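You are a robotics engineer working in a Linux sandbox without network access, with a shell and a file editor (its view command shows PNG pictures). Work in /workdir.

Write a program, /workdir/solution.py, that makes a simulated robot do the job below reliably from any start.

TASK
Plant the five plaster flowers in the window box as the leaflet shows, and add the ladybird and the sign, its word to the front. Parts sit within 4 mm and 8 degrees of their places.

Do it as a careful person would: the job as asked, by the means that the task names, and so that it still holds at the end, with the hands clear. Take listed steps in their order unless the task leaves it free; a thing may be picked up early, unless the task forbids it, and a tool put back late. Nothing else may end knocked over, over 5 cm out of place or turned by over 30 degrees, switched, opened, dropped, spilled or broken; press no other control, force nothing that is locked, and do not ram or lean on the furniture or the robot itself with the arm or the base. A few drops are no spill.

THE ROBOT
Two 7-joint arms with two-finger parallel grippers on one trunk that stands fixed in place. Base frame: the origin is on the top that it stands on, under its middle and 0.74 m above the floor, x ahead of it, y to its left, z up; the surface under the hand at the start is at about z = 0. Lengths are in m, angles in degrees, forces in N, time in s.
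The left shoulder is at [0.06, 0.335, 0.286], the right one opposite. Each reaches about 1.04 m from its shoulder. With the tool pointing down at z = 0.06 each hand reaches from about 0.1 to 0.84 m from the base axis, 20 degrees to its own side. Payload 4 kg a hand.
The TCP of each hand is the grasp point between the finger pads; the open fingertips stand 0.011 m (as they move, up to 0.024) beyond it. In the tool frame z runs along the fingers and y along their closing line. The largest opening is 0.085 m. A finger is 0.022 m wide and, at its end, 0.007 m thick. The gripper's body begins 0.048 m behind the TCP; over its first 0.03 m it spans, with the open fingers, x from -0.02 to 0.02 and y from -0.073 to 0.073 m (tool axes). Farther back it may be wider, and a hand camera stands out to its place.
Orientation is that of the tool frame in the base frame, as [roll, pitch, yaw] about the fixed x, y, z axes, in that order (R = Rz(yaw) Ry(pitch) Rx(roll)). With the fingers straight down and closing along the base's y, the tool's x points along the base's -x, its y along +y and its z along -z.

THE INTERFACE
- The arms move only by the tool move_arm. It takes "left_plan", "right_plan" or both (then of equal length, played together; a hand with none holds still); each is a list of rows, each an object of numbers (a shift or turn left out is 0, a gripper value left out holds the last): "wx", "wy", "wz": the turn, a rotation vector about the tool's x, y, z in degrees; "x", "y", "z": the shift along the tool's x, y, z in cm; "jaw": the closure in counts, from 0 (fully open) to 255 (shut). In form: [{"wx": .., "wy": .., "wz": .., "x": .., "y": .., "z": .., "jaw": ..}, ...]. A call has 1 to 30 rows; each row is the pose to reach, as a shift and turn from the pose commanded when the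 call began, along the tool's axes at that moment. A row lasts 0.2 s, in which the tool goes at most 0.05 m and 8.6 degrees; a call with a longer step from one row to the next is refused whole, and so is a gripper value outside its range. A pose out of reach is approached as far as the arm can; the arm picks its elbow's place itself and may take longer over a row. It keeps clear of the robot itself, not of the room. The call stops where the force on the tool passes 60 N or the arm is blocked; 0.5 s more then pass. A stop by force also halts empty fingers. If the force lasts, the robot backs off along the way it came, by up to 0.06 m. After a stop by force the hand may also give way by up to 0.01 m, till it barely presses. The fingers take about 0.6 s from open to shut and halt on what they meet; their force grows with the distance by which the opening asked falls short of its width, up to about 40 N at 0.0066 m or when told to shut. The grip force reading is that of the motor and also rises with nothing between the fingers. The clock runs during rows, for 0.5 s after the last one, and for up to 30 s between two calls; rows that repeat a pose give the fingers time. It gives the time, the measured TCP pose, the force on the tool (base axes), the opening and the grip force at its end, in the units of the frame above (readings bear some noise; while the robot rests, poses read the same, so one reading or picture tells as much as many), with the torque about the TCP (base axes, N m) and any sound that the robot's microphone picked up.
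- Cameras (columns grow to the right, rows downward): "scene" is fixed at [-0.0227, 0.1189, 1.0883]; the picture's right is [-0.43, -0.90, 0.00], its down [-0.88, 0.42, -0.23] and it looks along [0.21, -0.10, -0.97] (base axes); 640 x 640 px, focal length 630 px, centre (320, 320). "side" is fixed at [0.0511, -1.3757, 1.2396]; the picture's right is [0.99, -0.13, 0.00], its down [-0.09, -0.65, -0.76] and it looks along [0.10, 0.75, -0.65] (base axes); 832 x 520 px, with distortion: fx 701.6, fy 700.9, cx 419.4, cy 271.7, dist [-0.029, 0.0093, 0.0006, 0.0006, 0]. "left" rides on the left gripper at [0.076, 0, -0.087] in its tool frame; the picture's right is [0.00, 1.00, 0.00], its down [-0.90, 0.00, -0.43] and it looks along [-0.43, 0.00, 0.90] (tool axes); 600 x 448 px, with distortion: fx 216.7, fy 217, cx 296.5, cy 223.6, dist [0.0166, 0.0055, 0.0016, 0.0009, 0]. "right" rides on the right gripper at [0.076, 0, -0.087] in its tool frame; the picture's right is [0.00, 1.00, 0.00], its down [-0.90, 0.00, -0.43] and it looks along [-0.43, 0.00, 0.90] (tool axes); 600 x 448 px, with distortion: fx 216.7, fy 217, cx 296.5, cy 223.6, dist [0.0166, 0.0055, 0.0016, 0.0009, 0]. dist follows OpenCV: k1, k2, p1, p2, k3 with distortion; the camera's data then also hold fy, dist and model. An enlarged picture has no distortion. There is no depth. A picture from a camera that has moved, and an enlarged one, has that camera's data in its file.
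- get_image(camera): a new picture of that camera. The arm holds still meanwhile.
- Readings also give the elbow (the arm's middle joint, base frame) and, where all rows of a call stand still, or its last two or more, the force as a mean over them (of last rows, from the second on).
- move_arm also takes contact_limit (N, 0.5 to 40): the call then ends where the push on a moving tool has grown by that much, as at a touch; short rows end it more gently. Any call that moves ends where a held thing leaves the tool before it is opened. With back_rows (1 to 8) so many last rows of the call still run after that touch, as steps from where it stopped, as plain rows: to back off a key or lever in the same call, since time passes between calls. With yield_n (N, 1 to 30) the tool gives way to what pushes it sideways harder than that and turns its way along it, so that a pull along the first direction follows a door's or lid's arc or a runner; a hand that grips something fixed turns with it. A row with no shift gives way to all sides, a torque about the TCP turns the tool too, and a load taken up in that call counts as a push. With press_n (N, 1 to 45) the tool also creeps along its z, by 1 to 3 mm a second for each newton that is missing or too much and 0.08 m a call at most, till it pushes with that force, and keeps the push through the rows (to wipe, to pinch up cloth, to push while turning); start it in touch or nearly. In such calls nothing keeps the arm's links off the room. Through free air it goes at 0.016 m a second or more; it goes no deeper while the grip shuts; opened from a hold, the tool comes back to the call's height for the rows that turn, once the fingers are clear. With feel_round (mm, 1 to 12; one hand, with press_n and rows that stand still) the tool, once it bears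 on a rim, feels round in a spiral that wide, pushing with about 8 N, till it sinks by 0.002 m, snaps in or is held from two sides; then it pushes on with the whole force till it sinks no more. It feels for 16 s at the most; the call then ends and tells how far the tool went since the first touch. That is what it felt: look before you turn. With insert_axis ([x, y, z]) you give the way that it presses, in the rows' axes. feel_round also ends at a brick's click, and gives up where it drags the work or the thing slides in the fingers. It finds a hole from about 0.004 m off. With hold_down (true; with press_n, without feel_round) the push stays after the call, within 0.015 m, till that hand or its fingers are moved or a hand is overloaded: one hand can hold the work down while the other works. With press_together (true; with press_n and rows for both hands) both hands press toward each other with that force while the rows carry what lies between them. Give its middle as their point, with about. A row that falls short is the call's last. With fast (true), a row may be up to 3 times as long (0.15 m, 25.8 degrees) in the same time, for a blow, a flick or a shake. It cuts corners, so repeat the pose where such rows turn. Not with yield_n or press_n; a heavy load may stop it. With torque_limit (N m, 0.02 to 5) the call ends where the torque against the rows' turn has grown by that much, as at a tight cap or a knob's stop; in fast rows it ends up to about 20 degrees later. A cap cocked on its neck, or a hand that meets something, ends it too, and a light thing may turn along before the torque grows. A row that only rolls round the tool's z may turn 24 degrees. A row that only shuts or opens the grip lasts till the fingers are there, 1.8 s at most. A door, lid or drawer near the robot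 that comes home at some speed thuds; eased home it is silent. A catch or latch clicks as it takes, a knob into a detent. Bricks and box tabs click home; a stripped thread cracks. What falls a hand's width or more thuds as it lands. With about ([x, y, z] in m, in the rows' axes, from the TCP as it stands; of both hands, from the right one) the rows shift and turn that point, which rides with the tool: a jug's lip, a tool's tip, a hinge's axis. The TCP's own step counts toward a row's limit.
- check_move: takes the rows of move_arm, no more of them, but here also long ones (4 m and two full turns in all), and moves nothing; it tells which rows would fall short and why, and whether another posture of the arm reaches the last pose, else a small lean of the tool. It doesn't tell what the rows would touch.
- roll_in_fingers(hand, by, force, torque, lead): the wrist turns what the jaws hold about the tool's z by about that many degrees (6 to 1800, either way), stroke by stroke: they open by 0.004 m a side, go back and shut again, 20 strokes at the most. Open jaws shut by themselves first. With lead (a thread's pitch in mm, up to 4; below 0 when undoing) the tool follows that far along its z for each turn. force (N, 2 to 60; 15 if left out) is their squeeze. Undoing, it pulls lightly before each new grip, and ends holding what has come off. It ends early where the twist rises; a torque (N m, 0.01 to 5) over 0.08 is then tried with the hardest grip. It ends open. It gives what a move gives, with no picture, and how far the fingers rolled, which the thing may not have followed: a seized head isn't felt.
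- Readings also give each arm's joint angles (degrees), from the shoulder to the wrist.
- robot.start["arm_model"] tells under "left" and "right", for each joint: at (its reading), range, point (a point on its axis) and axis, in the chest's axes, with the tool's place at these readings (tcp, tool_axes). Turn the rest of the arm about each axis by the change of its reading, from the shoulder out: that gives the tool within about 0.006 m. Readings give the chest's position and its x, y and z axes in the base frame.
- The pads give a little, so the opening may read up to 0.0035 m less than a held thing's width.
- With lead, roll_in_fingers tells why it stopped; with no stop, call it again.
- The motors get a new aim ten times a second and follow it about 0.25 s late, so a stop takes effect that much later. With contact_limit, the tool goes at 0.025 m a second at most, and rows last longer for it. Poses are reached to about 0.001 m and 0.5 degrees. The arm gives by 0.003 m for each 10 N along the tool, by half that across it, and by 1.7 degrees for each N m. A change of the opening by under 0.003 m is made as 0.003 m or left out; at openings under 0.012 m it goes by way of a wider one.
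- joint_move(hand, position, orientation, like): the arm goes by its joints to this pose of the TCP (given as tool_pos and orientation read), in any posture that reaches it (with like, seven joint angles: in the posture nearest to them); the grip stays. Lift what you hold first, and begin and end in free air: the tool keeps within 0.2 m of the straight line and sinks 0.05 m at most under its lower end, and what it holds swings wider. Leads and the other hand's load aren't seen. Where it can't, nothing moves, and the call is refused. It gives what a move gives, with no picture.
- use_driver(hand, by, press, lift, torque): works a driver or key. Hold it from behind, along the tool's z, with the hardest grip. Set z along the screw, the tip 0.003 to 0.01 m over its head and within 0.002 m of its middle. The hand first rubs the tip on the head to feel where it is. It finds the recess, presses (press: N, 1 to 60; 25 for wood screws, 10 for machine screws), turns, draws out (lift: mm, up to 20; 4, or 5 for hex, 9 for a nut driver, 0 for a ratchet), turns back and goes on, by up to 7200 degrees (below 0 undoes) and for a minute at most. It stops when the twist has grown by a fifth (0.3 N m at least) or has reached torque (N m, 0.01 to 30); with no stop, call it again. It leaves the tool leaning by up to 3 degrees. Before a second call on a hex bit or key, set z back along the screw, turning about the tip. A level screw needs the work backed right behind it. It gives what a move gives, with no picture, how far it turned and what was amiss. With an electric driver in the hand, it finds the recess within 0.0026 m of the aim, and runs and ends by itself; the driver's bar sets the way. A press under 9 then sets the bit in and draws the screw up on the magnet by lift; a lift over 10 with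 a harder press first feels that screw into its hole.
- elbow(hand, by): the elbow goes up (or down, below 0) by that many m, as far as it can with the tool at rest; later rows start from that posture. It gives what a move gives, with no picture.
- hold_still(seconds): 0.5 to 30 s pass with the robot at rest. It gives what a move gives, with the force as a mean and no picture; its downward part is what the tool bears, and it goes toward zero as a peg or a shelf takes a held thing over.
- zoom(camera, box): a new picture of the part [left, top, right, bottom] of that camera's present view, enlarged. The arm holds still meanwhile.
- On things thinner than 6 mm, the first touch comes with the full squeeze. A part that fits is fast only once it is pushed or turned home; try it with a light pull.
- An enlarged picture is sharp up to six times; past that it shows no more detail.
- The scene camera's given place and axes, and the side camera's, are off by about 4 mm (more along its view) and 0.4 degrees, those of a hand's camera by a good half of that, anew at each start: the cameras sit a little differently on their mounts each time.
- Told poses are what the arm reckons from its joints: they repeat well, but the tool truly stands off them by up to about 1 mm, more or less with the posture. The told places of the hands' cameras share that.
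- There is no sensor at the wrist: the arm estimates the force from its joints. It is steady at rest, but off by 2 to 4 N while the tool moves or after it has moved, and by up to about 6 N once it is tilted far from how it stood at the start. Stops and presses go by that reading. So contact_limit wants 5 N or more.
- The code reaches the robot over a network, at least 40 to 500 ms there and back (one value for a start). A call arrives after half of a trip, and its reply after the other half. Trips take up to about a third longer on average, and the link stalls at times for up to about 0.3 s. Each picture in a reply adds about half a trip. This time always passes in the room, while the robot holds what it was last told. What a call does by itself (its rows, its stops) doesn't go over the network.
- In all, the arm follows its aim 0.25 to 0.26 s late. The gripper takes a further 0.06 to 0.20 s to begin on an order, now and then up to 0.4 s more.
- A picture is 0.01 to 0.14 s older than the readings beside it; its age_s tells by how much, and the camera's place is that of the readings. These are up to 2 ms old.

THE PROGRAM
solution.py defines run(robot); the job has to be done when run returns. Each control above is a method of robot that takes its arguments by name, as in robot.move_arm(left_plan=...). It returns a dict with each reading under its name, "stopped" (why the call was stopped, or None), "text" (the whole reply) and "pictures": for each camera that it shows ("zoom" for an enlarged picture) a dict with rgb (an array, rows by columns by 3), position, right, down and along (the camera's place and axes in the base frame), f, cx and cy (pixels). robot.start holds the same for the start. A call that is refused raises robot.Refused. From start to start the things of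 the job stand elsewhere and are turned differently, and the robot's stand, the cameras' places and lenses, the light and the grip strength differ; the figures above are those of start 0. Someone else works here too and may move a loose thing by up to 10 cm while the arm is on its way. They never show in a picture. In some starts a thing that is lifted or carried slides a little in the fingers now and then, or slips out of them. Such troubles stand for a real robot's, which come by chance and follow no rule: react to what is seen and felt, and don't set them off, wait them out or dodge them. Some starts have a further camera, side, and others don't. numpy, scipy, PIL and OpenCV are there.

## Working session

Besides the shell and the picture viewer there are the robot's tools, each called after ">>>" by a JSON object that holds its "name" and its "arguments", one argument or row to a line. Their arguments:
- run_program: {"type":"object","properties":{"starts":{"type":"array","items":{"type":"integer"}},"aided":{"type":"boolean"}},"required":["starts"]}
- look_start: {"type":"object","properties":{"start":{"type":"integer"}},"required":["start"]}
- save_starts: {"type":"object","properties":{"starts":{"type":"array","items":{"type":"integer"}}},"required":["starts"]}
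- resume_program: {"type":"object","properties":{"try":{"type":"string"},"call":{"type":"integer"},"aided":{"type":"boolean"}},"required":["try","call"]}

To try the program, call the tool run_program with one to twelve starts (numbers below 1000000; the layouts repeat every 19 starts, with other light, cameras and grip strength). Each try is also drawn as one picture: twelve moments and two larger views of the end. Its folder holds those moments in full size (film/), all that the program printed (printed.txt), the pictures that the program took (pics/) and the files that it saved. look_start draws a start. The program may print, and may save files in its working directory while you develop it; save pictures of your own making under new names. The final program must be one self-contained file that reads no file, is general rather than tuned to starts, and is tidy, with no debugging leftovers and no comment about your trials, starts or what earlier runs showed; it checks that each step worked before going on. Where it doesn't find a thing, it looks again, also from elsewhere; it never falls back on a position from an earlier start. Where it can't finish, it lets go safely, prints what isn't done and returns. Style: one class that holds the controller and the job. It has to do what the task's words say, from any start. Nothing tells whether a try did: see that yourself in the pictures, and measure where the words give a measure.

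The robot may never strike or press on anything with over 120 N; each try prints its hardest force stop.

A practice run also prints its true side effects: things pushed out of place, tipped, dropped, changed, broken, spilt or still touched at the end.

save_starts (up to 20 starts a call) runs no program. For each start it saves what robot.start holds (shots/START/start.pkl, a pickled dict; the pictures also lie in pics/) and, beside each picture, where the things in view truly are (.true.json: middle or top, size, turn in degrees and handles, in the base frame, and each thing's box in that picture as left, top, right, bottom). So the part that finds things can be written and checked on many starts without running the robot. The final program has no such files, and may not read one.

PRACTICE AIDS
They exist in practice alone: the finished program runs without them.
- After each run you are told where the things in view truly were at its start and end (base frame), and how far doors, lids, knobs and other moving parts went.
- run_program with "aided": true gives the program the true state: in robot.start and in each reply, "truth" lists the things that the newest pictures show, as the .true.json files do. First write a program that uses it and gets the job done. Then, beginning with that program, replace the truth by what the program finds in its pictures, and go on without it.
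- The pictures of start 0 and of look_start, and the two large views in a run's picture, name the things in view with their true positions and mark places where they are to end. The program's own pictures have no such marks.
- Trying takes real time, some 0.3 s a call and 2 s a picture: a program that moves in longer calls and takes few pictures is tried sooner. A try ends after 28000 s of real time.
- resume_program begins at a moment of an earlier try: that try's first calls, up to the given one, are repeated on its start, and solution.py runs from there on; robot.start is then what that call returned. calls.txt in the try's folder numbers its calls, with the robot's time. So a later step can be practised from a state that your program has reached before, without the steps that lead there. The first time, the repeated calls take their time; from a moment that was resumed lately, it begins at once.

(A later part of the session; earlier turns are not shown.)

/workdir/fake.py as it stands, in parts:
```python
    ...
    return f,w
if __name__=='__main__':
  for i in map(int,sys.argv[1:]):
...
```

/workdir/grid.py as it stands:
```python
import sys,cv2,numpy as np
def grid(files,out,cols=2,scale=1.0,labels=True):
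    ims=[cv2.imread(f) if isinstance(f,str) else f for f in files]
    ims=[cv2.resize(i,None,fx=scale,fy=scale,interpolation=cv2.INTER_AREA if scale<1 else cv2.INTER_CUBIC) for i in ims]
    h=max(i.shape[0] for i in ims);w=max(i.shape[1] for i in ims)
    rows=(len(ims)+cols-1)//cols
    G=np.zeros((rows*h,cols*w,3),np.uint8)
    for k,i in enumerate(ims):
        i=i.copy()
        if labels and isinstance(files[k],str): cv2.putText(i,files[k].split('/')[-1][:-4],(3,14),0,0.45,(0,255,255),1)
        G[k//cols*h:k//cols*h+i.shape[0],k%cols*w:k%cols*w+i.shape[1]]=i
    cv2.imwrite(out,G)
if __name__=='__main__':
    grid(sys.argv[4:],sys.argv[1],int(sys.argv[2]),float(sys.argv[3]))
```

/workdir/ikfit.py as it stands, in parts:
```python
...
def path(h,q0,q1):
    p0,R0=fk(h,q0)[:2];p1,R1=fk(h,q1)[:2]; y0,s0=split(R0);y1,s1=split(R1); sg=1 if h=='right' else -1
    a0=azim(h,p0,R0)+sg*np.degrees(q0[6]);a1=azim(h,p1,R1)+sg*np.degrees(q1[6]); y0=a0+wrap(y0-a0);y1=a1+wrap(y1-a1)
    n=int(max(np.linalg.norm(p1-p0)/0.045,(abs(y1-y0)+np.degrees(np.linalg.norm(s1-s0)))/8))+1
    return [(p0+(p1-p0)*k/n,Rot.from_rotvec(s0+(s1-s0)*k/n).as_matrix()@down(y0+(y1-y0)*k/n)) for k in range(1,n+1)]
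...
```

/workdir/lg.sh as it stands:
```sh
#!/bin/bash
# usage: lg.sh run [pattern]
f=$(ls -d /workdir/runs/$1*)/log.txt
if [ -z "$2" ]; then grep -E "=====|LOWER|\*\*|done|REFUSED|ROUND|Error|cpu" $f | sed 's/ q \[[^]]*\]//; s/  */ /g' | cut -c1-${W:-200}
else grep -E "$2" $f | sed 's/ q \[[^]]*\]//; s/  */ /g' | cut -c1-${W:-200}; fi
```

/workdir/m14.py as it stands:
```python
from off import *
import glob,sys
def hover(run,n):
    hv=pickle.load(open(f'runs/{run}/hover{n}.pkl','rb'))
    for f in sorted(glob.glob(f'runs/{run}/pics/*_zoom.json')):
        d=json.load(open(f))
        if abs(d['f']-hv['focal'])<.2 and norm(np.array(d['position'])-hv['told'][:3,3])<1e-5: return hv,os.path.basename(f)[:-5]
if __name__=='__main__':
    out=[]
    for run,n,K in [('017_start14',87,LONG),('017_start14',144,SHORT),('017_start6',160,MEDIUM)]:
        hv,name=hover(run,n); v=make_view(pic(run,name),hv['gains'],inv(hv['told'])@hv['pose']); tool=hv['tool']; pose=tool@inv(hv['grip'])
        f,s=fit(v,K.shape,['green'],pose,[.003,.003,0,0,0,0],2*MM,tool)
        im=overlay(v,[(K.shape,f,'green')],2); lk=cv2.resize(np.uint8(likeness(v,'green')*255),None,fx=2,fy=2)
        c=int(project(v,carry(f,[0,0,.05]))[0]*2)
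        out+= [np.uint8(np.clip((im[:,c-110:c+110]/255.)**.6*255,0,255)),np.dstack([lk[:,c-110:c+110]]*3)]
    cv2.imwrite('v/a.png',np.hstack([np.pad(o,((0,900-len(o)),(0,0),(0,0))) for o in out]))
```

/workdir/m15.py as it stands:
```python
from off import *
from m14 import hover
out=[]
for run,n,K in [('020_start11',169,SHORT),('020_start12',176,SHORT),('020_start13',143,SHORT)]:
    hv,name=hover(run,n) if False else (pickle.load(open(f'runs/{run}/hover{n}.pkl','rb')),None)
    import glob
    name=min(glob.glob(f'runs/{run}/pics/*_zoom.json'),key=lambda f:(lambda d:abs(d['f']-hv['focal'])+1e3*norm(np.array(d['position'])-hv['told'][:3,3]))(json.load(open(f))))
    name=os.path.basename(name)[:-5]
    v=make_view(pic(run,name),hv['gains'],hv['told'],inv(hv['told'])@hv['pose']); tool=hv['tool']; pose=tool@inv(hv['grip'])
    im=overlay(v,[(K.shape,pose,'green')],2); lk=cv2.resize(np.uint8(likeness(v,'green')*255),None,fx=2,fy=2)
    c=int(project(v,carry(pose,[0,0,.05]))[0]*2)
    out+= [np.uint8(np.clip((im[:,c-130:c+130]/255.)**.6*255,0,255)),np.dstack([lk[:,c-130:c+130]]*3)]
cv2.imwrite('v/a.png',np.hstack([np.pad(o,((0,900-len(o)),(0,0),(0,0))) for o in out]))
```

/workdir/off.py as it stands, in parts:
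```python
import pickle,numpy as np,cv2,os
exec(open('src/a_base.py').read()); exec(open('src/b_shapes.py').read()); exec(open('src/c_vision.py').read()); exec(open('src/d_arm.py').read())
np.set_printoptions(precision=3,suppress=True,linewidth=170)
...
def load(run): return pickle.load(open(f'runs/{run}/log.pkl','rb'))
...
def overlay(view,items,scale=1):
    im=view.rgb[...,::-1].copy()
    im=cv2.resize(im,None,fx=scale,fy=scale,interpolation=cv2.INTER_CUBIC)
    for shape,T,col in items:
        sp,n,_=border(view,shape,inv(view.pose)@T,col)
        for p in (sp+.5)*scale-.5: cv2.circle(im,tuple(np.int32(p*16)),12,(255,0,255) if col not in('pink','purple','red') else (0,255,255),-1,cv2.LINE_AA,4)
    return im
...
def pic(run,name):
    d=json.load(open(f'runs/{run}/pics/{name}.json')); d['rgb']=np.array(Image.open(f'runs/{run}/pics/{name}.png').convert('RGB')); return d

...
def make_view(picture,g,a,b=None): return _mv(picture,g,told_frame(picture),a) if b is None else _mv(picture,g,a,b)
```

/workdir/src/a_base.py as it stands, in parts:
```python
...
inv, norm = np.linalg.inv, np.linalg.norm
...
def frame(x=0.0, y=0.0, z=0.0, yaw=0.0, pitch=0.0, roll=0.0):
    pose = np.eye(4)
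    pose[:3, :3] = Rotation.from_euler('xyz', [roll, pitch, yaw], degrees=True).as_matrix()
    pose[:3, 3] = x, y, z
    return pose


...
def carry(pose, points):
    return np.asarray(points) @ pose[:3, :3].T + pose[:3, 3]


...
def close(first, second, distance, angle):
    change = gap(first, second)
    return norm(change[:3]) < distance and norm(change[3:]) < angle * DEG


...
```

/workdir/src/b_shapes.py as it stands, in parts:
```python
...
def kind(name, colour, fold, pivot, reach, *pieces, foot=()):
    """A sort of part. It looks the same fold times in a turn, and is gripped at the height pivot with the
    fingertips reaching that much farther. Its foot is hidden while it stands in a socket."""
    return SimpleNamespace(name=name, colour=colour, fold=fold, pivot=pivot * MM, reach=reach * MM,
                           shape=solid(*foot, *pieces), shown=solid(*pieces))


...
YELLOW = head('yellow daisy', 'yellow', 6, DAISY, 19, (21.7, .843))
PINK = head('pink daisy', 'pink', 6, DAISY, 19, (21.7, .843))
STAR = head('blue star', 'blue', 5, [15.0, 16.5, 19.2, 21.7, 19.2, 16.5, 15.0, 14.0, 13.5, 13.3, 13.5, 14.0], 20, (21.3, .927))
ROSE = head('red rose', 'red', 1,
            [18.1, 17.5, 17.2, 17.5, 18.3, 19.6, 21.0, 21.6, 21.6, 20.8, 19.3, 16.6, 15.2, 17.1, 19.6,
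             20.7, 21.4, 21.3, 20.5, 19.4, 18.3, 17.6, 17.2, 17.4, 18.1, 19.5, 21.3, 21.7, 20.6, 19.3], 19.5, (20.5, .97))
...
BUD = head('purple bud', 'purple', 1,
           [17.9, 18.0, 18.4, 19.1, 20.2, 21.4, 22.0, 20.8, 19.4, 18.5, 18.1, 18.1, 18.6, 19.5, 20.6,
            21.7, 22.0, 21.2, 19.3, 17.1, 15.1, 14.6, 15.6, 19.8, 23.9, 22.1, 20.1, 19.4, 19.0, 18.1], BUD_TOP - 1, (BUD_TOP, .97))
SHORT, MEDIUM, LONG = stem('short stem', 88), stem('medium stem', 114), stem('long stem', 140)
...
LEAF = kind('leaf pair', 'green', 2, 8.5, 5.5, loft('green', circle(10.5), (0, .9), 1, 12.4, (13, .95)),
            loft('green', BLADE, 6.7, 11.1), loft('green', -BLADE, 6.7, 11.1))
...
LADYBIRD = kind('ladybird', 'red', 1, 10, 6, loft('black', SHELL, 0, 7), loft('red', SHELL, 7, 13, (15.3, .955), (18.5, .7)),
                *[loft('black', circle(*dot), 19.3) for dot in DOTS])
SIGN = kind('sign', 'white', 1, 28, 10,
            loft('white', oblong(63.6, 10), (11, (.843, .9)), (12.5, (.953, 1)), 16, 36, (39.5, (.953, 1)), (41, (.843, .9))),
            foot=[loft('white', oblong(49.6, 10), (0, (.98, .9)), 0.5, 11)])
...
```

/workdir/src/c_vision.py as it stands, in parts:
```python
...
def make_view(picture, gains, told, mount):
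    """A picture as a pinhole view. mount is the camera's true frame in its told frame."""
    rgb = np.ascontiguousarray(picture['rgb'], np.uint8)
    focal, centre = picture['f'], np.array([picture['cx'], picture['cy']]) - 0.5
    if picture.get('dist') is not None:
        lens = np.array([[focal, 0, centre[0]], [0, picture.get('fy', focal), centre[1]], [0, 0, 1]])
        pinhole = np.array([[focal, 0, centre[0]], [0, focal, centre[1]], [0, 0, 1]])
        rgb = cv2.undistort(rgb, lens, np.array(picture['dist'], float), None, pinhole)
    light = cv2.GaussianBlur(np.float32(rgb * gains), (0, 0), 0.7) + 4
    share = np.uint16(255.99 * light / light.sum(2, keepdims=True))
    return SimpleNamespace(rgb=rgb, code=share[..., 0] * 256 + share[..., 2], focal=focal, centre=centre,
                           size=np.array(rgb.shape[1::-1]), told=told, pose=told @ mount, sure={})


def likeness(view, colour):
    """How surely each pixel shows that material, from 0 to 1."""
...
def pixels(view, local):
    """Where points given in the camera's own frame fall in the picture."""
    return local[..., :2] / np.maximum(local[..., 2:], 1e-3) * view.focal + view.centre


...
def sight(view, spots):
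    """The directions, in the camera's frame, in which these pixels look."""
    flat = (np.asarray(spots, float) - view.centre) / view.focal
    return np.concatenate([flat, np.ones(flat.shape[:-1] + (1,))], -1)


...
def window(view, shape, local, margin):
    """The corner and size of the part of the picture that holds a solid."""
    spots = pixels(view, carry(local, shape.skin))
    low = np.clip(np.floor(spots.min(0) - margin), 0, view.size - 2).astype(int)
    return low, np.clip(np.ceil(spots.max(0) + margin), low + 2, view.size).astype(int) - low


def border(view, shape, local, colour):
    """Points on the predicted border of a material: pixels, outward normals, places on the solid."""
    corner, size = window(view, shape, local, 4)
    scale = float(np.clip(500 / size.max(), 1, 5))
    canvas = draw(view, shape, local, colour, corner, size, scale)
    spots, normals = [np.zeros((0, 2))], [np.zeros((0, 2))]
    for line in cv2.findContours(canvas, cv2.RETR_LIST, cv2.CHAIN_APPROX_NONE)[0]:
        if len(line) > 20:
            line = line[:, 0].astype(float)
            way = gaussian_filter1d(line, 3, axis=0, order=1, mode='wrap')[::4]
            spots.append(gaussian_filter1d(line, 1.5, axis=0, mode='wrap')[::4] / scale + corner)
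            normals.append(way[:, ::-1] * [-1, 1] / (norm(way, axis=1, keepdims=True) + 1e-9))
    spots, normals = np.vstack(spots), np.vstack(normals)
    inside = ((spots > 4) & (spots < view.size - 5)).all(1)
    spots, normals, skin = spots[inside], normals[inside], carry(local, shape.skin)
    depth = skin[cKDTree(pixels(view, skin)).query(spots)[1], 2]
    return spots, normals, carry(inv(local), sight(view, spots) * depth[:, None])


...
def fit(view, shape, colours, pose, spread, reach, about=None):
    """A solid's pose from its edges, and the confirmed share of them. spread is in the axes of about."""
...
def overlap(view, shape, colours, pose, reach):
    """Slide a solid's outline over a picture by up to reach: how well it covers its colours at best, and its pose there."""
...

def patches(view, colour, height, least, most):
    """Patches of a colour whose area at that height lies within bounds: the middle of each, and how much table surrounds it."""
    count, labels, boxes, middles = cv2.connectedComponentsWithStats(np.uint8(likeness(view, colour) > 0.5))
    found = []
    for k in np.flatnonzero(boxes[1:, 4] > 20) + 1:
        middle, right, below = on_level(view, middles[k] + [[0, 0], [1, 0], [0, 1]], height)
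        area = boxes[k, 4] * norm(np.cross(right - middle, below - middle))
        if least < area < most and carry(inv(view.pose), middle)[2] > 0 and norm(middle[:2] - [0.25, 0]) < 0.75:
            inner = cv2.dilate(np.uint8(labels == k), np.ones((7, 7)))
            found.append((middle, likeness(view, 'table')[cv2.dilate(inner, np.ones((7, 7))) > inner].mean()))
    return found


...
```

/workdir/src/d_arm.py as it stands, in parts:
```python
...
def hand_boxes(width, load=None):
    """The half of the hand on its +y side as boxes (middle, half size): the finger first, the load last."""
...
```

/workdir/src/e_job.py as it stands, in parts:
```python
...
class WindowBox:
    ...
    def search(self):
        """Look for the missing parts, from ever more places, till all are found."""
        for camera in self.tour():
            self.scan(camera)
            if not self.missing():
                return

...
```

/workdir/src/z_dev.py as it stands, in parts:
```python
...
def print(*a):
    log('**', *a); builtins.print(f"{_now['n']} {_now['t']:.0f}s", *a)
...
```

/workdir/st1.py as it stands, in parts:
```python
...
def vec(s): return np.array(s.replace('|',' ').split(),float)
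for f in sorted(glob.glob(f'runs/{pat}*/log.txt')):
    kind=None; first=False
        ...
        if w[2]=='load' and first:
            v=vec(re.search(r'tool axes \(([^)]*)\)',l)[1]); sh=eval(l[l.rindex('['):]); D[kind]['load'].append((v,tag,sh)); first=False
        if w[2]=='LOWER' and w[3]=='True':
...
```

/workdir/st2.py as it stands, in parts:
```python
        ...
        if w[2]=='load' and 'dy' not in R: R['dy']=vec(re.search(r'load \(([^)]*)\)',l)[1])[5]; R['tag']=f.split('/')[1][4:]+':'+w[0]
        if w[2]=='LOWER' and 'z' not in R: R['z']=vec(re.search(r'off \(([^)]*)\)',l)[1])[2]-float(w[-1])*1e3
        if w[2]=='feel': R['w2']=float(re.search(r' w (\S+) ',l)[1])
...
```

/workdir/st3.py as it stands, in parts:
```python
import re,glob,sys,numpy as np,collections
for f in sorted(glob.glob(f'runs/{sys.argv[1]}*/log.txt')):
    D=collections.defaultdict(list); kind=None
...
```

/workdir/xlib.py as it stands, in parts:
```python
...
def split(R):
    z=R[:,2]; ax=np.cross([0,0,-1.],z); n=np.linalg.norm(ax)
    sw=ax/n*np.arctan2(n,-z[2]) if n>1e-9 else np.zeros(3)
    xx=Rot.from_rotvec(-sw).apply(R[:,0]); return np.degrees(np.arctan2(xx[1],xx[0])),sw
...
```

```bash
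cd /workdir && W=150 ./lg.sh 020_start15 "=====| jaw " | head -16
```

```text
 33 73.3 ===== ladybird x 88 cpu 11
 37 98.7 jaw r [234.9 -78.6 97.4] [179.8, 0.0, 53.8] F [-0.7, -1.4, -0.9] w 45.2 0.0
 39 104.7 jaw r [235.9 -78.9 27.3] [179.8, 0.0, 53.8] F [-1.4, -0.4, 0.2] w 30.7 22.5
 49 124.2 jaw r [372.8 165.2 67.3] [-179.9, 0.1, 1.6] F [0.4, -1.3, -0.1] w 45.2 0.0
 52 127.1 ===== sign x -60 cpu 16
 59 151.9 jaw l [304.7 410.4 152.6] [-179.8, -15.0, 169.5] F [-1.2, 0.2, 1.2] w 77.2 0.1
 61 158.9 jaw l [287.9 415.9 60.1] [-179.8, -15.0, 170.0] F [0.1, 0.4, 0.7] w 63.7 23.0
 76 188.8 jaw l [394. 18.3 65.8] [-179.9, -14.9, 5.9] F [-0.5, 0.8, 1.0] w 77.5 0.1
 79 191.7 ===== long stem x 0 cpu 21
 84 202.7 jaw l [436.9 421.9 239.7] [-179.9, 0.1, 19.5] F [-1.2, 1.5, 1.6] w 23.7 0.1
 86 209.4 jaw l [434.7 426.4 145. ] [179.6, -0.2, 21.0] F [-0.1, 0.9, 2.1] w 9.9 22.7
 96 230.5 jaw l [330.8 70.6 152.9] [-179.9, 0.0, -83.5] F [-0.4, 0.5, 1.2] w 23.9 0.1
 99 233.8 ===== medium stem x -60 cpu 22
 103 241.6 jaw l [424.7 353.4 214. ] [-180.0, 0.0, -55.3] F [-0.6, 0.9, 1.4] w 23.9 0.0
 105 248.3 jaw l [422.7 357.4 118.2] [-180.0, 0.0, -55.3] F [0.0, 1.4, 1.7] w 9.9 23.0
 117 272.2 jaw l [337.3 11.5 128.8] [-179.9, 0.0, -68.8] F [-0.9, 1.0, 1.2] w 23.9 0.1
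```

>>> {"name": "resume_program", "arguments": {
  "try": "020_start15",
  "call": 60
}}

```text
start 15: the program ran to its end; ended at 203 s after 33 calls; force stops 0; side effects: none; picture: runs/023_start15/film.png
truly, at the start (base frame, m): plaster planter middle [0.353, 0.074, 0.023], turned 96.0 degrees; short stem middle [0.335, 0.408, 0.052], turned -100.0 degrees; leaf pair middle [0.086, 0.122, 0.007], turned -142.0 degrees; yellow daisy head middle [0.234, -0.249, 0.011], turned 76.0 degrees; medium stem middle [0.423, 0.357, 0.065], turned -100.0 degrees; leaf pair middle [0.199, 0.231, 0.007], turned -161.0 degrees; purple bud head middle [0.602, -0.12, 0.012], turned -154.0 degrees; long stem middle [0.435, 0.426, 0.078], turned -100.0 degrees; leaf pair middle [0.228, 0.109, 0.007], turned 110.0 degrees; red rose head middle [0.365, -0.239, 0.012], turned 34.0 degrees; medium stem middle [0.386, 0.435, 0.065], turned -100.0 degrees; leaf pair middle [0.481, -0.122, 0.007], turned 89.0 degrees; blue star flower head middle [0.116, -0.125, 0.011], turned -32.0 degrees; short stem middle [0.374, 0.366, 0.052], turned -100.0 degrees; leaf pair middle [0.137, -0.028, 0.007], turned 144.0 degrees; pink daisy head middle [0.535, -0.175, 0.011], turned 76.0 degrees
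truly, at the end (base frame, m): plaster planter middle [0.353, 0.074, 0.023], turned 96.0 degrees; short stem middle [0.335, 0.408, 0.052], turned -100.0 degrees; leaf pair middle [0.086, 0.122, 0.007], turned -142.0 degrees; yellow daisy head middle [0.234, -0.249, 0.011], turned 76.0 degrees; medium stem middle [0.423, 0.357, 0.065], turned -100.0 degrees; leaf pair middle [0.199, 0.231, 0.007], turned -161.0 degrees; purple bud head middle [0.602, -0.12, 0.012], turned -154.0 degrees; long stem middle [0.435, 0.426, 0.078], turned -100.0 degrees; leaf pair middle [0.228, 0.109, 0.007], turned 110.0 degrees; red rose head middle [0.365, -0.239, 0.012], turned 34.0 degrees; medium stem middle [0.386, 0.435, 0.065], turned -100.0 degrees; leaf pair middle [0.481, -0.122, 0.007], turned 89.0 degrees; blue star flower head middle [0.116, -0.125, 0.011], turned -32.0 degrees; short stem middle [0.374, 0.366, 0.052], turned -100.0 degrees; leaf pair middle [0.137, -0.028, 0.007], turned 144.0 degrees; pink daisy head middle [0.535, -0.175, 0.011], turned 76.0 degrees
63.6 0 63.7@0.5 0.5 77.5@0.0
63.6 0.5 63.7@0.3 0.1 77.5@0.0
63.6 1 63.7@22.4 22.2 77.5@0.0
63.6 1.5 63.7@17.4 17.1 77.5@0.1
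63.6 2 63.7@18.3 17.2 77.5@0.0
63.6 2.5 63.7@17.9 17.7 77.5@0.0
63.6 3 63.7@17.8 17.5 77.5@0.1
63.6 3.5 63.7@18.0 17.5 77.5@0.1
63.6 4 63.7@18.1 17.7 77.5@0.0
63.6 5 63.7@17.5 17.9 77.5@0.0
63.6 6 63.7@18.2 17.8 77.5@0.1
```

```bash
cd /workdir && python m15.py && python - <<'E'
import cv2
im=cv2.imread('v/a.png'); print(im.shape)
E
```

```text
(900, 1560, 3)
```

View /workdir/v/a.png

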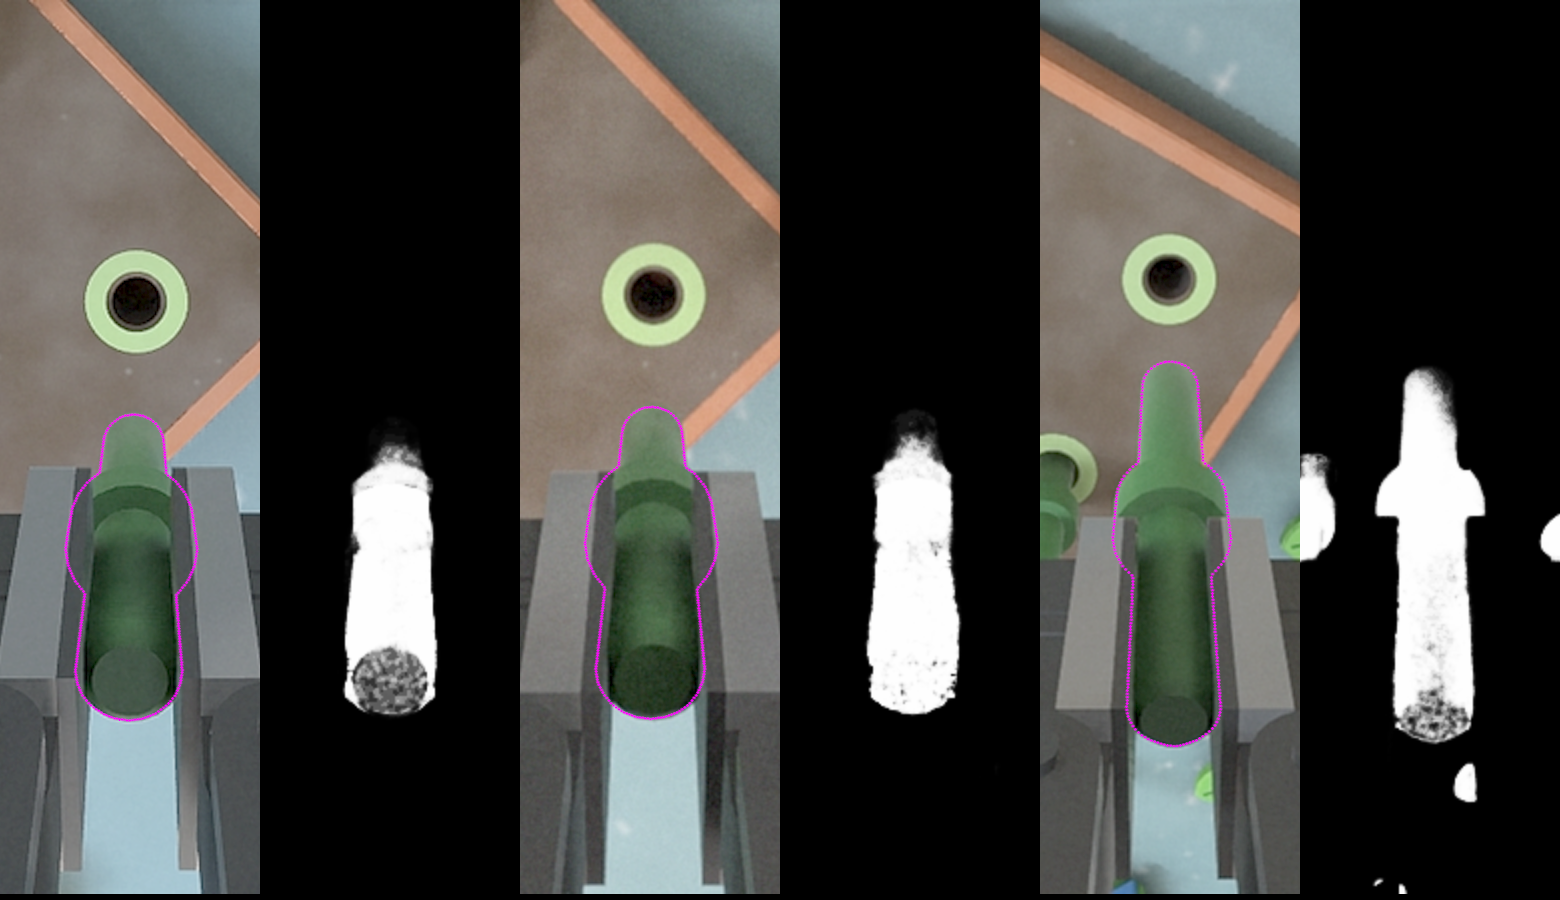

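```bash
cd /workdir && cat > hv.py <<'E'
from off import *
import glob,re,sys
KINDS={k.name:k for k in (YELLOW,PINK,STAR,ROSE,BUD,SHORT,MEDIUM,LONG,LEAF,LADYBIRD,SIGN)}
def cases(pat,first_only=True):
    for d in sorted(glob.glob(f'runs/{pat}*')):
        run=os.path.basename(d); idx=[(f,json.load(open(f))) for f in sorted(glob.glob(d+'/pics/*_zoom.json'))]
        w=None; fresh=False; todo=[]
        for l in open(d+'/log.txt'):
            t=l.split()
            if len(t)<3: continue
            if t[2] in('jaw','mv','feel','jm'): w=float(re.search(r' w (\S+) ',l)[1])*1e-3
            if t[2]=='jaw': fresh=True
            if t[2]=='loose':
                if fresh or not first_only: todo.append([int(t[0]),w,None])
                fresh=False; last=int(t[0])
            if t[2]=='load' and todo and todo[-1][0]==last: todo[-1].append(np.array(re.search(r'tool axes \(([^)]*)\)',l)[1].replace('|',' ').split(),float))
            if t[2]=='LOWER' and todo and todo[-1][0]==last and todo[-1][2] is None:
                todo[-1][2]=(t[3],float(re.search(r'off \(([^)]*)\)',l)[1].split()[2])-float(t[-1])*1e3)
        for n,w,low,*old in todo:
            h=pickle.load(open(f'{d}/hover{n}.pkl','rb'))
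            name=min(idx,key=lambda f:abs(f[1]['f']-h['focal'])+1e3*norm(np.array(f[1]['position'])-h['told'][:3,3]))[0]
            yield dict(run=run,n=n,w=w,low=low,old=old[0] if old else None,name=os.path.basename(name)[:-5],**h)
def view_of(c): return make_view(pic(c['run'],c['name']),c['gains'],c['told'],inv(c['told'])@c['pose'])
if __name__=='__main__':
    C=list(cases(sys.argv[1])); pickle.dump(C,open(f'cases{sys.argv[1]}.pkl','wb')); print(len(C))
E
python hv.py 020; cat > m16.py <<'E'
from hv import *
C=pickle.load(open('cases020.pkl','rb')); out=[]
for c in C:
    if c['kind']=='sign':
        v=view_of(c); pose=c['tool']@inv(c['grip'])
        im=overlay(v,[(SIGN.shape,pose,'white')],1); lk=np.dstack([np.uint8(likeness(v,'white')*255)]*3)
        o=cv2.resize(np.vstack([im,lk]),(300,448)); cv2.putText(o,c['run'][4:],(4,14),0,.5,(0,255,255)); out.append(o)
out+=[out[0]*0]*(12-len(out))
cv2.imwrite('v/a.png',np.vstack([np.hstack(out[:6]),np.hstack(out[6:])]))
E
python m16.py
```

```text
198
```

View /workdir/v/a.png

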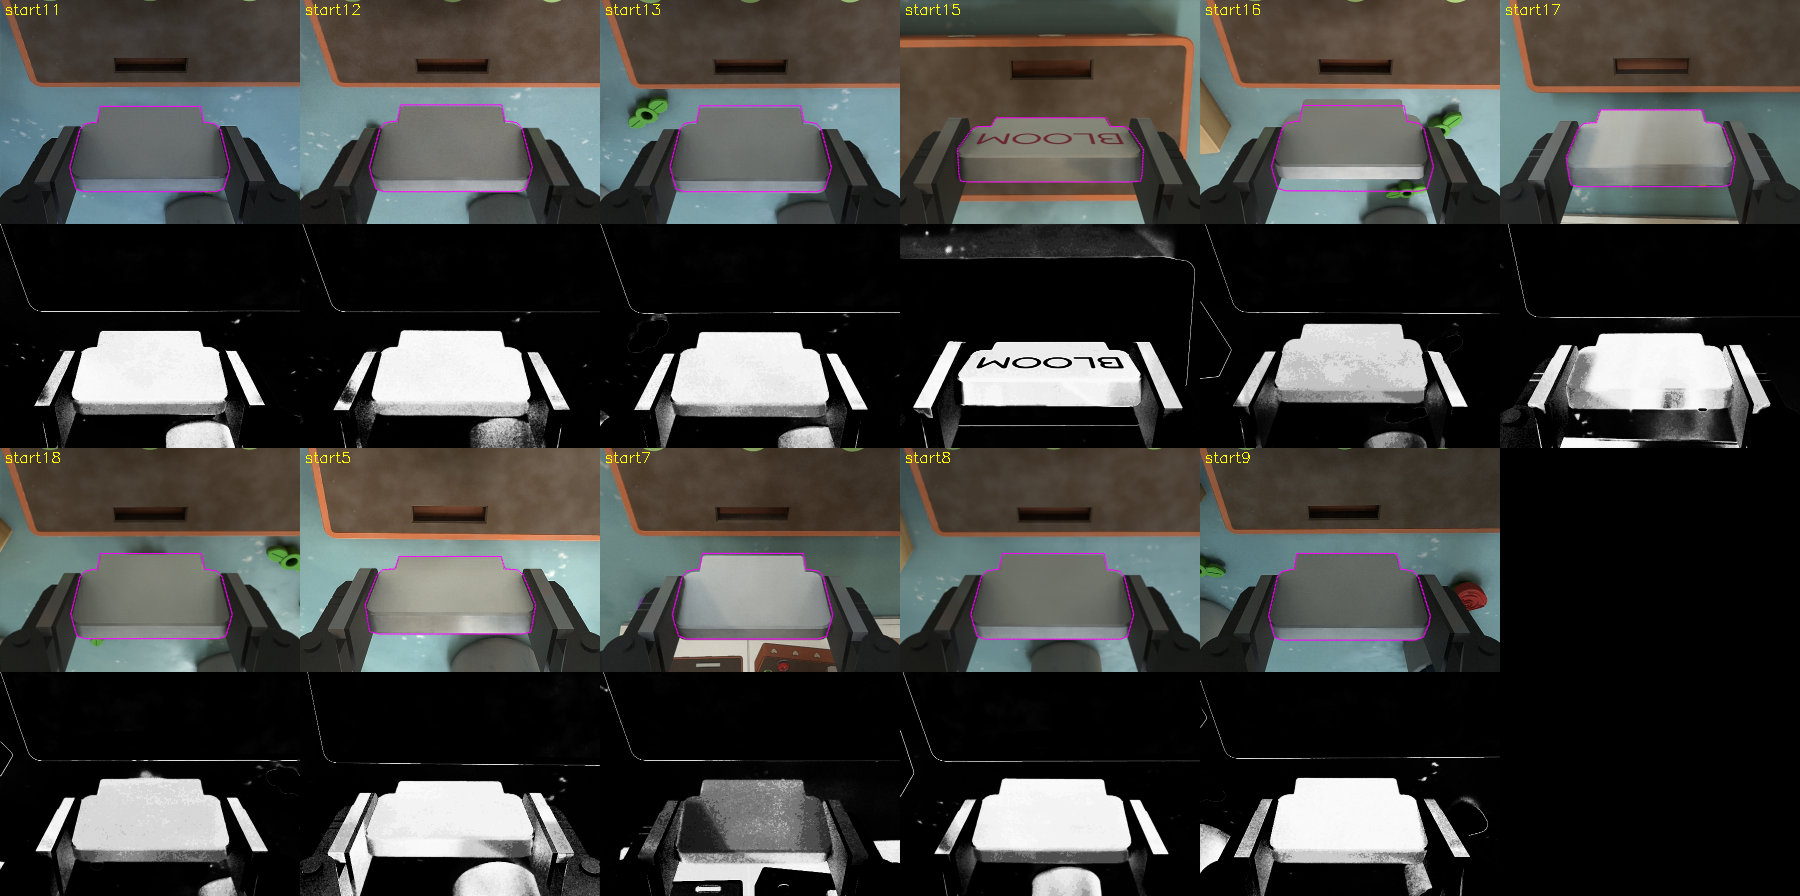

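```bash
cd /workdir && cp -r src src_020 && python - <<'E'
import re
p='src/c_vision.py'; s=open(p).read()
s=s.replace('''                           size=np.array(rgb.shape[1::-1]), told=told, pose=told @ mount, sure={})
''','''                           size=np.array(rgb.shape[1::-1]), told=told, pose=told @ mount, sure={},
                           tool=np.eye(4), screens=np.zeros((0, 6)))
''')
s=s.replace('''def border(view, shape, local, colour):''','''def screened(view, points):
    """Which points, given in the camera's frame, lie behind the fingers or their load."""
    eye, boxes = inv(view.tool) @ view.pose, np.vstack([view.screens, view.screens * [1, -1, 1, 1, 1, 1]])
    ways = (points @ eye[:3, :3].T)[:, None] + 1e-9
    sides = [(boxes[:, :3] + side * boxes[:, 3:] - eye[:3, 3]) / ways for side in (-1, 1)]
    return (np.minimum(*sides).max(2) < np.minimum(np.maximum(*sides).min(2), 1)).any(1)


def border(view, shape, local, colour):''')
s=s.replace('''    depth = skin[cKDTree(pixels(view, skin)).query(spots)[1], 2]
    return spots, normals, carry(inv(local), sight(view, spots) * depth[:, None])
''','''    points = sight(view, spots) * skin[cKDTree(pixels(view, skin)).query(spots)[1], 2:]
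    shown = ~screened(view, points)
    return spots[shown], normals[shown], carry(inv(local), points[shown])
''')
s=s.replace('''def patches(view, colour,''','''def in_fingers(view, kind, pose):
    """The pose of a held part that was last at this one, and the confirmed share of its edges.

    The simplest account that fits is taken: it sits as it did, it has slid along the fingers, or it has also swung between them.
    """
    view = SimpleNamespace(**{**vars(view), 'screens': view.screens[:-1], 'sure': {
        colour: np.maximum(likeness(view, colour), likeness(view, lit)) for colour, lit in [('green', 'ring'), ('white', 'steel')]}})
    pads = view.tool @ frame(z=carry(inv(view.tool) @ pose, [0, 0, kind.pivot])[2])

    def fitted(start, along, swing):
        spread = [0.001 + swing / 25, 0.001, along, 0.005, 0.008 + swing, 0.06]
        return fit(view, kind.shape, [kind.colour], start, spread, 2.5 * MM, pads)

    best, share = fitted(pose, 0.0003, 0)
    slid = max((fitted(frame(*pads[:3, 2] * slide) @ pose, 0.004, 0) for slide in (0, 0.005, 0.01)), key=lambda found: found[1])
    if slid[1] > share and not close(best, slid[0], 0.0025, 90):
        best, share = slid
    if share < 0.55:
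        swings = np.arange(-8, 9) * (2.5 if kind.fold == 24 else 5)
        tries = [overlap(view, kind.shape, [kind.colour], pads @ frame(pitch=swing) @ inv(pads) @ pose, 0.012) for swing in swings]
        swung = max((fitted(start, 0.004, 0.1) for _, start in sorted(tries, key=lambda found: -found[0])[:3]), key=lambda found: found[1])
        if swung[1] > share + 0.15:
            best, share = swung
    return best, share


def patches(view, colour,''')
open(p,'w').write(s)
E
cat > m17.py <<'E'
from hv import *
import time
from multiprocessing import Pool
cv2.setNumThreads(1)
def one(c):
    K=KINDS[c['kind']]; v=view_of(c); pose=c['tool']@inv(c['grip'])
    b=hand_boxes(c['w'],carry(inv(c['grip']),K.shape.skin)); v.tool=c['tool']; v.screens=b[[0,1,2,3,4,-1]]
    global fit
    F=[]; import off; f0=off.fit
    def f(*a): o=f0(*a); F.append(o); return o
    off.fit=f; p,s=in_fingers(v,K,pose); off.fit=f0
    g=lambda p: gap(c['grip'],inv(p)@c['tool'])*[1e3,1e3,1e3,1/DEG,1/DEG,1/DEG]
    return g(p),s,[(g(a)[[0,2]].round(1).tolist(),round(b,2)) for a,b in F]
if __name__=='__main__':
    C=sum((pickle.load(open(f'cases{r}.pkl','rb')) for r in sys.argv[1:]),[]); t=time.time()
    R=Pool(2).map(one,C); np.set_printoptions(precision=1)
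    grp=lambda k:'stem' if 'stem' in k else k if k in('sign','ladybird','leaf pair') else 'head'
    for k in('ladybird','sign','stem','leaf pair','head'):
        S=[(c,r) for c,r in zip(C,R) if grp(c['kind'])==k]; A=np.array([r[0] for c,r in S]); sh=np.array([r[1] for c,r in S])
        Z=np.array([r[2][1][0][1] for c,r in S])
        print(k,len(S),'med',np.median(A,0),'sd',1.48*np.median(abs(A-np.median(A,0)),0),'share',(np.percentile(sh,[0,10,50])*100).round(),'loose z',np.percentile(Z,[5,50,95]))
        for c,r in S:
            if abs(r[0][:3]).max()>1.6 or abs(r[0][3:5]).max()>1.5 or r[1]<.6 or (c['low'] and abs(c['low'][1])>2.5): print('   ',c['run'],c['n'],c['kind'],r[0],f'{r[1]:.2f}',c['low'],c['old'][:3] if c['old'] is not None else None,r[2][:4])
    print(time.time()-t)
E
python m17.py 020
```

```text
ladybird 12 med [-0.2  0.  -0.   0.   0.  -0.2] sd [0.3 0.5 0.1 0.  0.1 0.3] share [93. 94. 96.] loose z [-0.6 -0.2  0.5]
sign 11 med [ 0.2  0.4 -0.1  0.   0.2 -0.1] sd [0.4 0.3 0.1 0.  0.1 0.2] share [47. 86. 93.] loose z [-4.  -0.9 -0.1]
    020_start16 65 sign [-0.3  0.8 -6.6  0.   0.1  0.1] 0.97 ('True', -0.1) [ 0.6  0.6 -7.4] [([0.5, -0.1], np.float64(0.12)), ([-0.3, -6.6], np.float64(0.97)), ([-0.2, -6.7], np.float64(0.97)), ([-0.0, -6.9], np.float64(0.95))]
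    020_start7 69 sign [ 1.1  0.1  0.  -0.   0.1 -0.1] 0.47 ('True', 1.7) [ 4.4 -0.5 -0.8] [([1.1, 0.0], np.float64(0.47)), ([1.1, 0.0], np.float64(0.46)), ([1.2, -0.1], np.float64(0.47)), ([-0.0, -11.7], np.float64(0.04))]
stem 60 med [ 0.1 -0.3 -0.  -0.  -0.1  0.1] sd [0.3 0.5 0.  0.3 0.2 0.6] share [75. 90. 98.] loose z [-0.9 -0.2  0.4]
    020_start10 1460 short stem [ 0.1 -0.8  0.  -0.3 -0.3  0.2] 0.90 ('False', 15.3) [ 5.   0.1 -8.8] [([0.1, 0.0], np.float64(0.9)), ([-0.0, 0.3], np.float64(0.9)), ([0.4, -1.1], np.float64(0.84)), ([0.5, -7.6], np.float64(0.58))]
    020_start11 169 short stem [ 0.  -0.4 -0.  -0.  -0.3 -0.9] 0.99 ('False', 18.0) [ 4.   0.1 -4.7] [([0.0, -0.0], np.float64(0.99)), ([0.0, -0.0], np.float64(0.98)), ([0.3, -0.4], np.float64(0.99)), ([0.5, -9.2], np.float64(0.41))]
    020_start12 90 long stem [-0.  -0.4 -0.  -0.1 -0.1  0.2] 0.98 ('False', 24.5) [ 0.1 -0.1 -0. ] [([-0.0, -0.0], np.float64(0.98)), ([0.3, -0.4], np.float64(0.98)), ([0.5, -3.0], np.float64(0.92)), ([0.8, -7.8], np.float64(0.82))]
    020_start12 115 medium stem [ 0.1 -0.4 -3.7 -0.1 -0.1 -0. ] 1.00 ('True', 4.0) [-0.6 -0.1 -0.1] [([-0.8, -0.1], np.float64(0.87)), ([0.1, -3.7], np.float64(1.0)), ([0.3, -4.0], np.float64(1.0)), ([0.6, -4.6], np.float64(1.0))]
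    020_start12 176 short stem [-0.1 -0.7 -0.  -0.1 -0.3 -1.4] 0.97 ('False', 16.9) [ 4.9 -0.1 -5.7] [([-0.1, -0.0], np.float64(0.97)), ([-0.0, -0.2], np.float64(0.96)), ([0.3, -0.6], np.float64(0.97)), ([1.0, -4.3], np.float64(0.77))]
    020_start13 143 short stem [ 0.2  0.5 -0.   0.2 -0.1 -1.1] 0.98 ('False', 16.6) [ 3.7 -0.3 -7.4] [([0.2, -0.0], np.float64(0.98)), ([0.2, -0.1], np.float64(0.98)), ([0.5, -0.7], np.float64(0.98)), ([0.4, -8.7], np.float64(0.58))]
    020_start13 187 short stem [ 0.5  0.3  0.   0.  -0.3  0.8] 0.94 ('False', 17.0) [ 4.4 -0.1 -4.8] [([0.5, 0.0], np.float64(0.94)), ([0.2, 0.5], np.float64(0.93)), ([0.5, -1.1], np.float64(0.76)), ([0.8, -6.8], np.float64(0.43))]
    020_start15 111 medium stem [-0.2  0.9 -0.   0.3  0.   0.3] 0.85 ('True', 3.5) [ 0.1  0.4 -0. ] [([-0.2, -0.0], np.float64(0.85)), ([0.0, -0.3], np.float64(0.84)), ([0.3, -0.7], np.float64(0.86)), ([0.8, -3.7], np.float64(0.72))]
    020_start7 170 short stem [-0.7 -0.6 -0.1 -0.   0.1 -1.5] 0.99 ('True', -5.9) [ 4.2 -0.4 -5.3] [([-0.7, -0.1], np.float64(0.99)), ([-0.0, -0.8], np.float64(0.99)), ([0.2, -1.2], np.float64(0.99)), ([0.8, -3.8], np.float64(0.79))]
leaf pair 58 med [-0.   0.1  0.  -0.   0.1 -2.1] sd [0.4 0.4 0.  0.  0.1 1.5] share [53. 66. 74.] loose z [-0.3  0.3  2.7]
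    020_start10 1511 leaf pair [-0.1  0.   3.2 -0.   0.1 -3.8] 0.70 ('True', -0.5) [ 0.5 -0.1  1.8] [([2.3, 0.3], np.float64(0.66)), ([-0.1, 3.2], np.float64(0.7)), ([-0.5, -0.9], np.float64(0.36)), ([0.2, -3.6], np.float64(0.29))]
    020_start10 1533 leaf pair [-0.1 -0.3  0.1 -0.   0.4 -4. ] 0.53 ('True', -1.5) [ 0.3 -0.3 -1.8] [([-0.1, 0.1], np.float64(0.53)), ([-0.5, 0.8], np.float64(0.54)), ([-0.3, 0.5], np.float64(0.54)), ([0.0, -6.6], np.float64(0.13))]
    020_start11 241 leaf pair [-0.7 -0.1  2.8  0.   0.3 -4. ] 0.78 ('True', 0.0) [-0.7 -0.1  2.3] [([1.2, 0.2], np.float64(0.73)), ([-0.9, 3.0], np.float64(0.77)), ([-0.7, 2.8], np.float64(0.78)), ([-0.2, -8.8], np.float64(0.22))]
    020_start12 273 leaf pair [ 0.1  0.4  0.  -0.   0.1 -1.2] 0.72 ('True', -2.7) [ 0.2  0.3 -0. ] [([0.1, 0.0], np.float64(0.72)), ([-0.4, 0.4], np.float64(0.75)), ([-0.0, 0.1], np.float64(0.75)), ([-0.2, 0.1], np.float64(0.79))]
    020_start13 326 leaf pair [ 0.1  0.5  0.  -0.   0.1  0.3] 0.85 ('True', -3.0) [0.1 0.4 0. ] [([0.1, 0.0], np.float64(0.85)), ([-0.2, 0.5], np.float64(0.86)), ([-0.1, 0.2], np.float64(0.84)), ([0.1, -0.1], np.float64(0.85))]
    020_start16 204 leaf pair [-0.  -0.3  0.  -0.   0.1 -2.3] 0.74 ('True', -3.2) [-0.  -0.3  0. ] [([-0.0, 0.0], np.float64(0.74)), ([-0.2, 0.2], np.float64(0.74)), ([-0.0, -0.0], np.float64(0.75)), ([0.1, -2.3], np.float64(0.42))]
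    020_start18 229 leaf pair [-0.2 -0.3  2.7 -0.   0.1 -3.3] 0.81 ('True', -1.3) [ 0.1 -0.4  1.9] [([1.7, 0.2], np.float64(0.78)), ([-0.2, 2.7], np.float64(0.81)), ([-0.1, 2.5], np.float64(0.78)), ([-0.2, -5.1], np.float64(0.25))]
    020_start7 253 leaf pair [ 1.9 -0.5  0.2  0.   0.1 -9.2] 0.94 None [ 2.  -0.5  0.1] [([1.9, 0.2], np.float64(0.94)), ([1.2, 1.3], np.float64(0.94)), ([1.3, 1.0], np.float64(0.94)), ([0.2, -10.0], np.float64(0.1))]
    020_start8 241 leaf pair [-0.1 -0.   0.  -0.  -0.  -1.3] 0.67 ('True', -3.0) [-0. -0. -0.] [([-0.1, 0.0], np.float64(0.67)), ([-0.1, 0.1], np.float64(0.68)), ([0.0, -0.2], np.float64(0.69)), ([-0.2, -6.5], np.float64(0.24))]
head 57 med [ 0.1  0.1  0.  -0.   0.   0. ] sd [0.3 0.5 0.1 0.  0.  0.5] share [76. 89. 95.] loose z [-0.8  0.1  0.7]
    020_start16 308 pink daisy [ 0.8  0.3  3.5 -0.   0.1  0. ] 0.97 ('True', -0.3) [1.1 0.3 3.1] [([2.9, 0.3], np.float64(0.83)), ([0.7, 3.8], np.float64(0.96)), ([0.8, 3.5], np.float64(0.97)), ([1.5, -9.7], np.float64(0.04))]
    020_start18 350 purple bud [-1.7  0.3 -0.1  0.  -0.2 -2.8] 0.97 ('True', -0.3) [-1.7  0.2 -0.1] [([-1.7, -0.1], np.float64(0.97)), ([-1.0, -1.2], np.float64(0.97)), ([-0.9, -1.4], np.float64(0.97)), ([-0.7, -1.6], np.float64(0.98))]
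15.476619005203247
```

```bash
cd /workdir && cat > m18.py <<'E'
from hv import *
import off
C=sum((pickle.load(open(f,'rb')) for f in glob.glob('cases*.pkl')),[]); out=[]
for a in sys.argv[1:]:
    r,n=a.split(':'); c=[c for c in C if c['run'].endswith(r) and c['n']==int(n)][0]
    K=KINDS[c['kind']]; v=view_of(c); pose=c['tool']@inv(c['grip'])
    b=hand_boxes(c['w'],carry(inv(c['grip']),K.shape.skin)); v.tool=c['tool']; v.screens=b[[0,1,2,3,4,-1]]
    F=[]; f0=off.fit
    def f(*a): F.append(a[0]); return f0(*a)
    off.fit=f; p,s=in_fingers(v,K,pose); off.fit=f0; v=F[0]
    lo,sz=window(v,K.shape,inv(v.pose)@p,25); sc=420/sz.max()
    im=overlay(v,[(K.shape,p,K.colour)],3); lk=cv2.resize(np.dstack([np.uint8(likeness(v,K.colour)*255)]*3),None,fx=3,fy=3)
    cut=lambda im: cv2.resize(im[lo[1]*3:(lo[1]+sz[1])*3,lo[0]*3:(lo[0]+sz[0])*3],None,fx=sc/3,fy=sc/3,interpolation=cv2.INTER_AREA)
    pad=lambda im: np.pad(im,((0,425-im.shape[0]),(0,425-im.shape[1]),(0,0)))
    o=np.vstack([pad(np.uint8((cut(im)/255)**.7*255)),pad(cut(lk))]); cv2.putText(o,f'{a} {s:.2f}',(4,14),0,.5,(0,255,255)); out.append(o)
cv2.imwrite('v/a.png',np.hstack(out))
E
python m18.py start10:1533 start8:241 start10:1511 start7:69
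```

```text
(no output)
```

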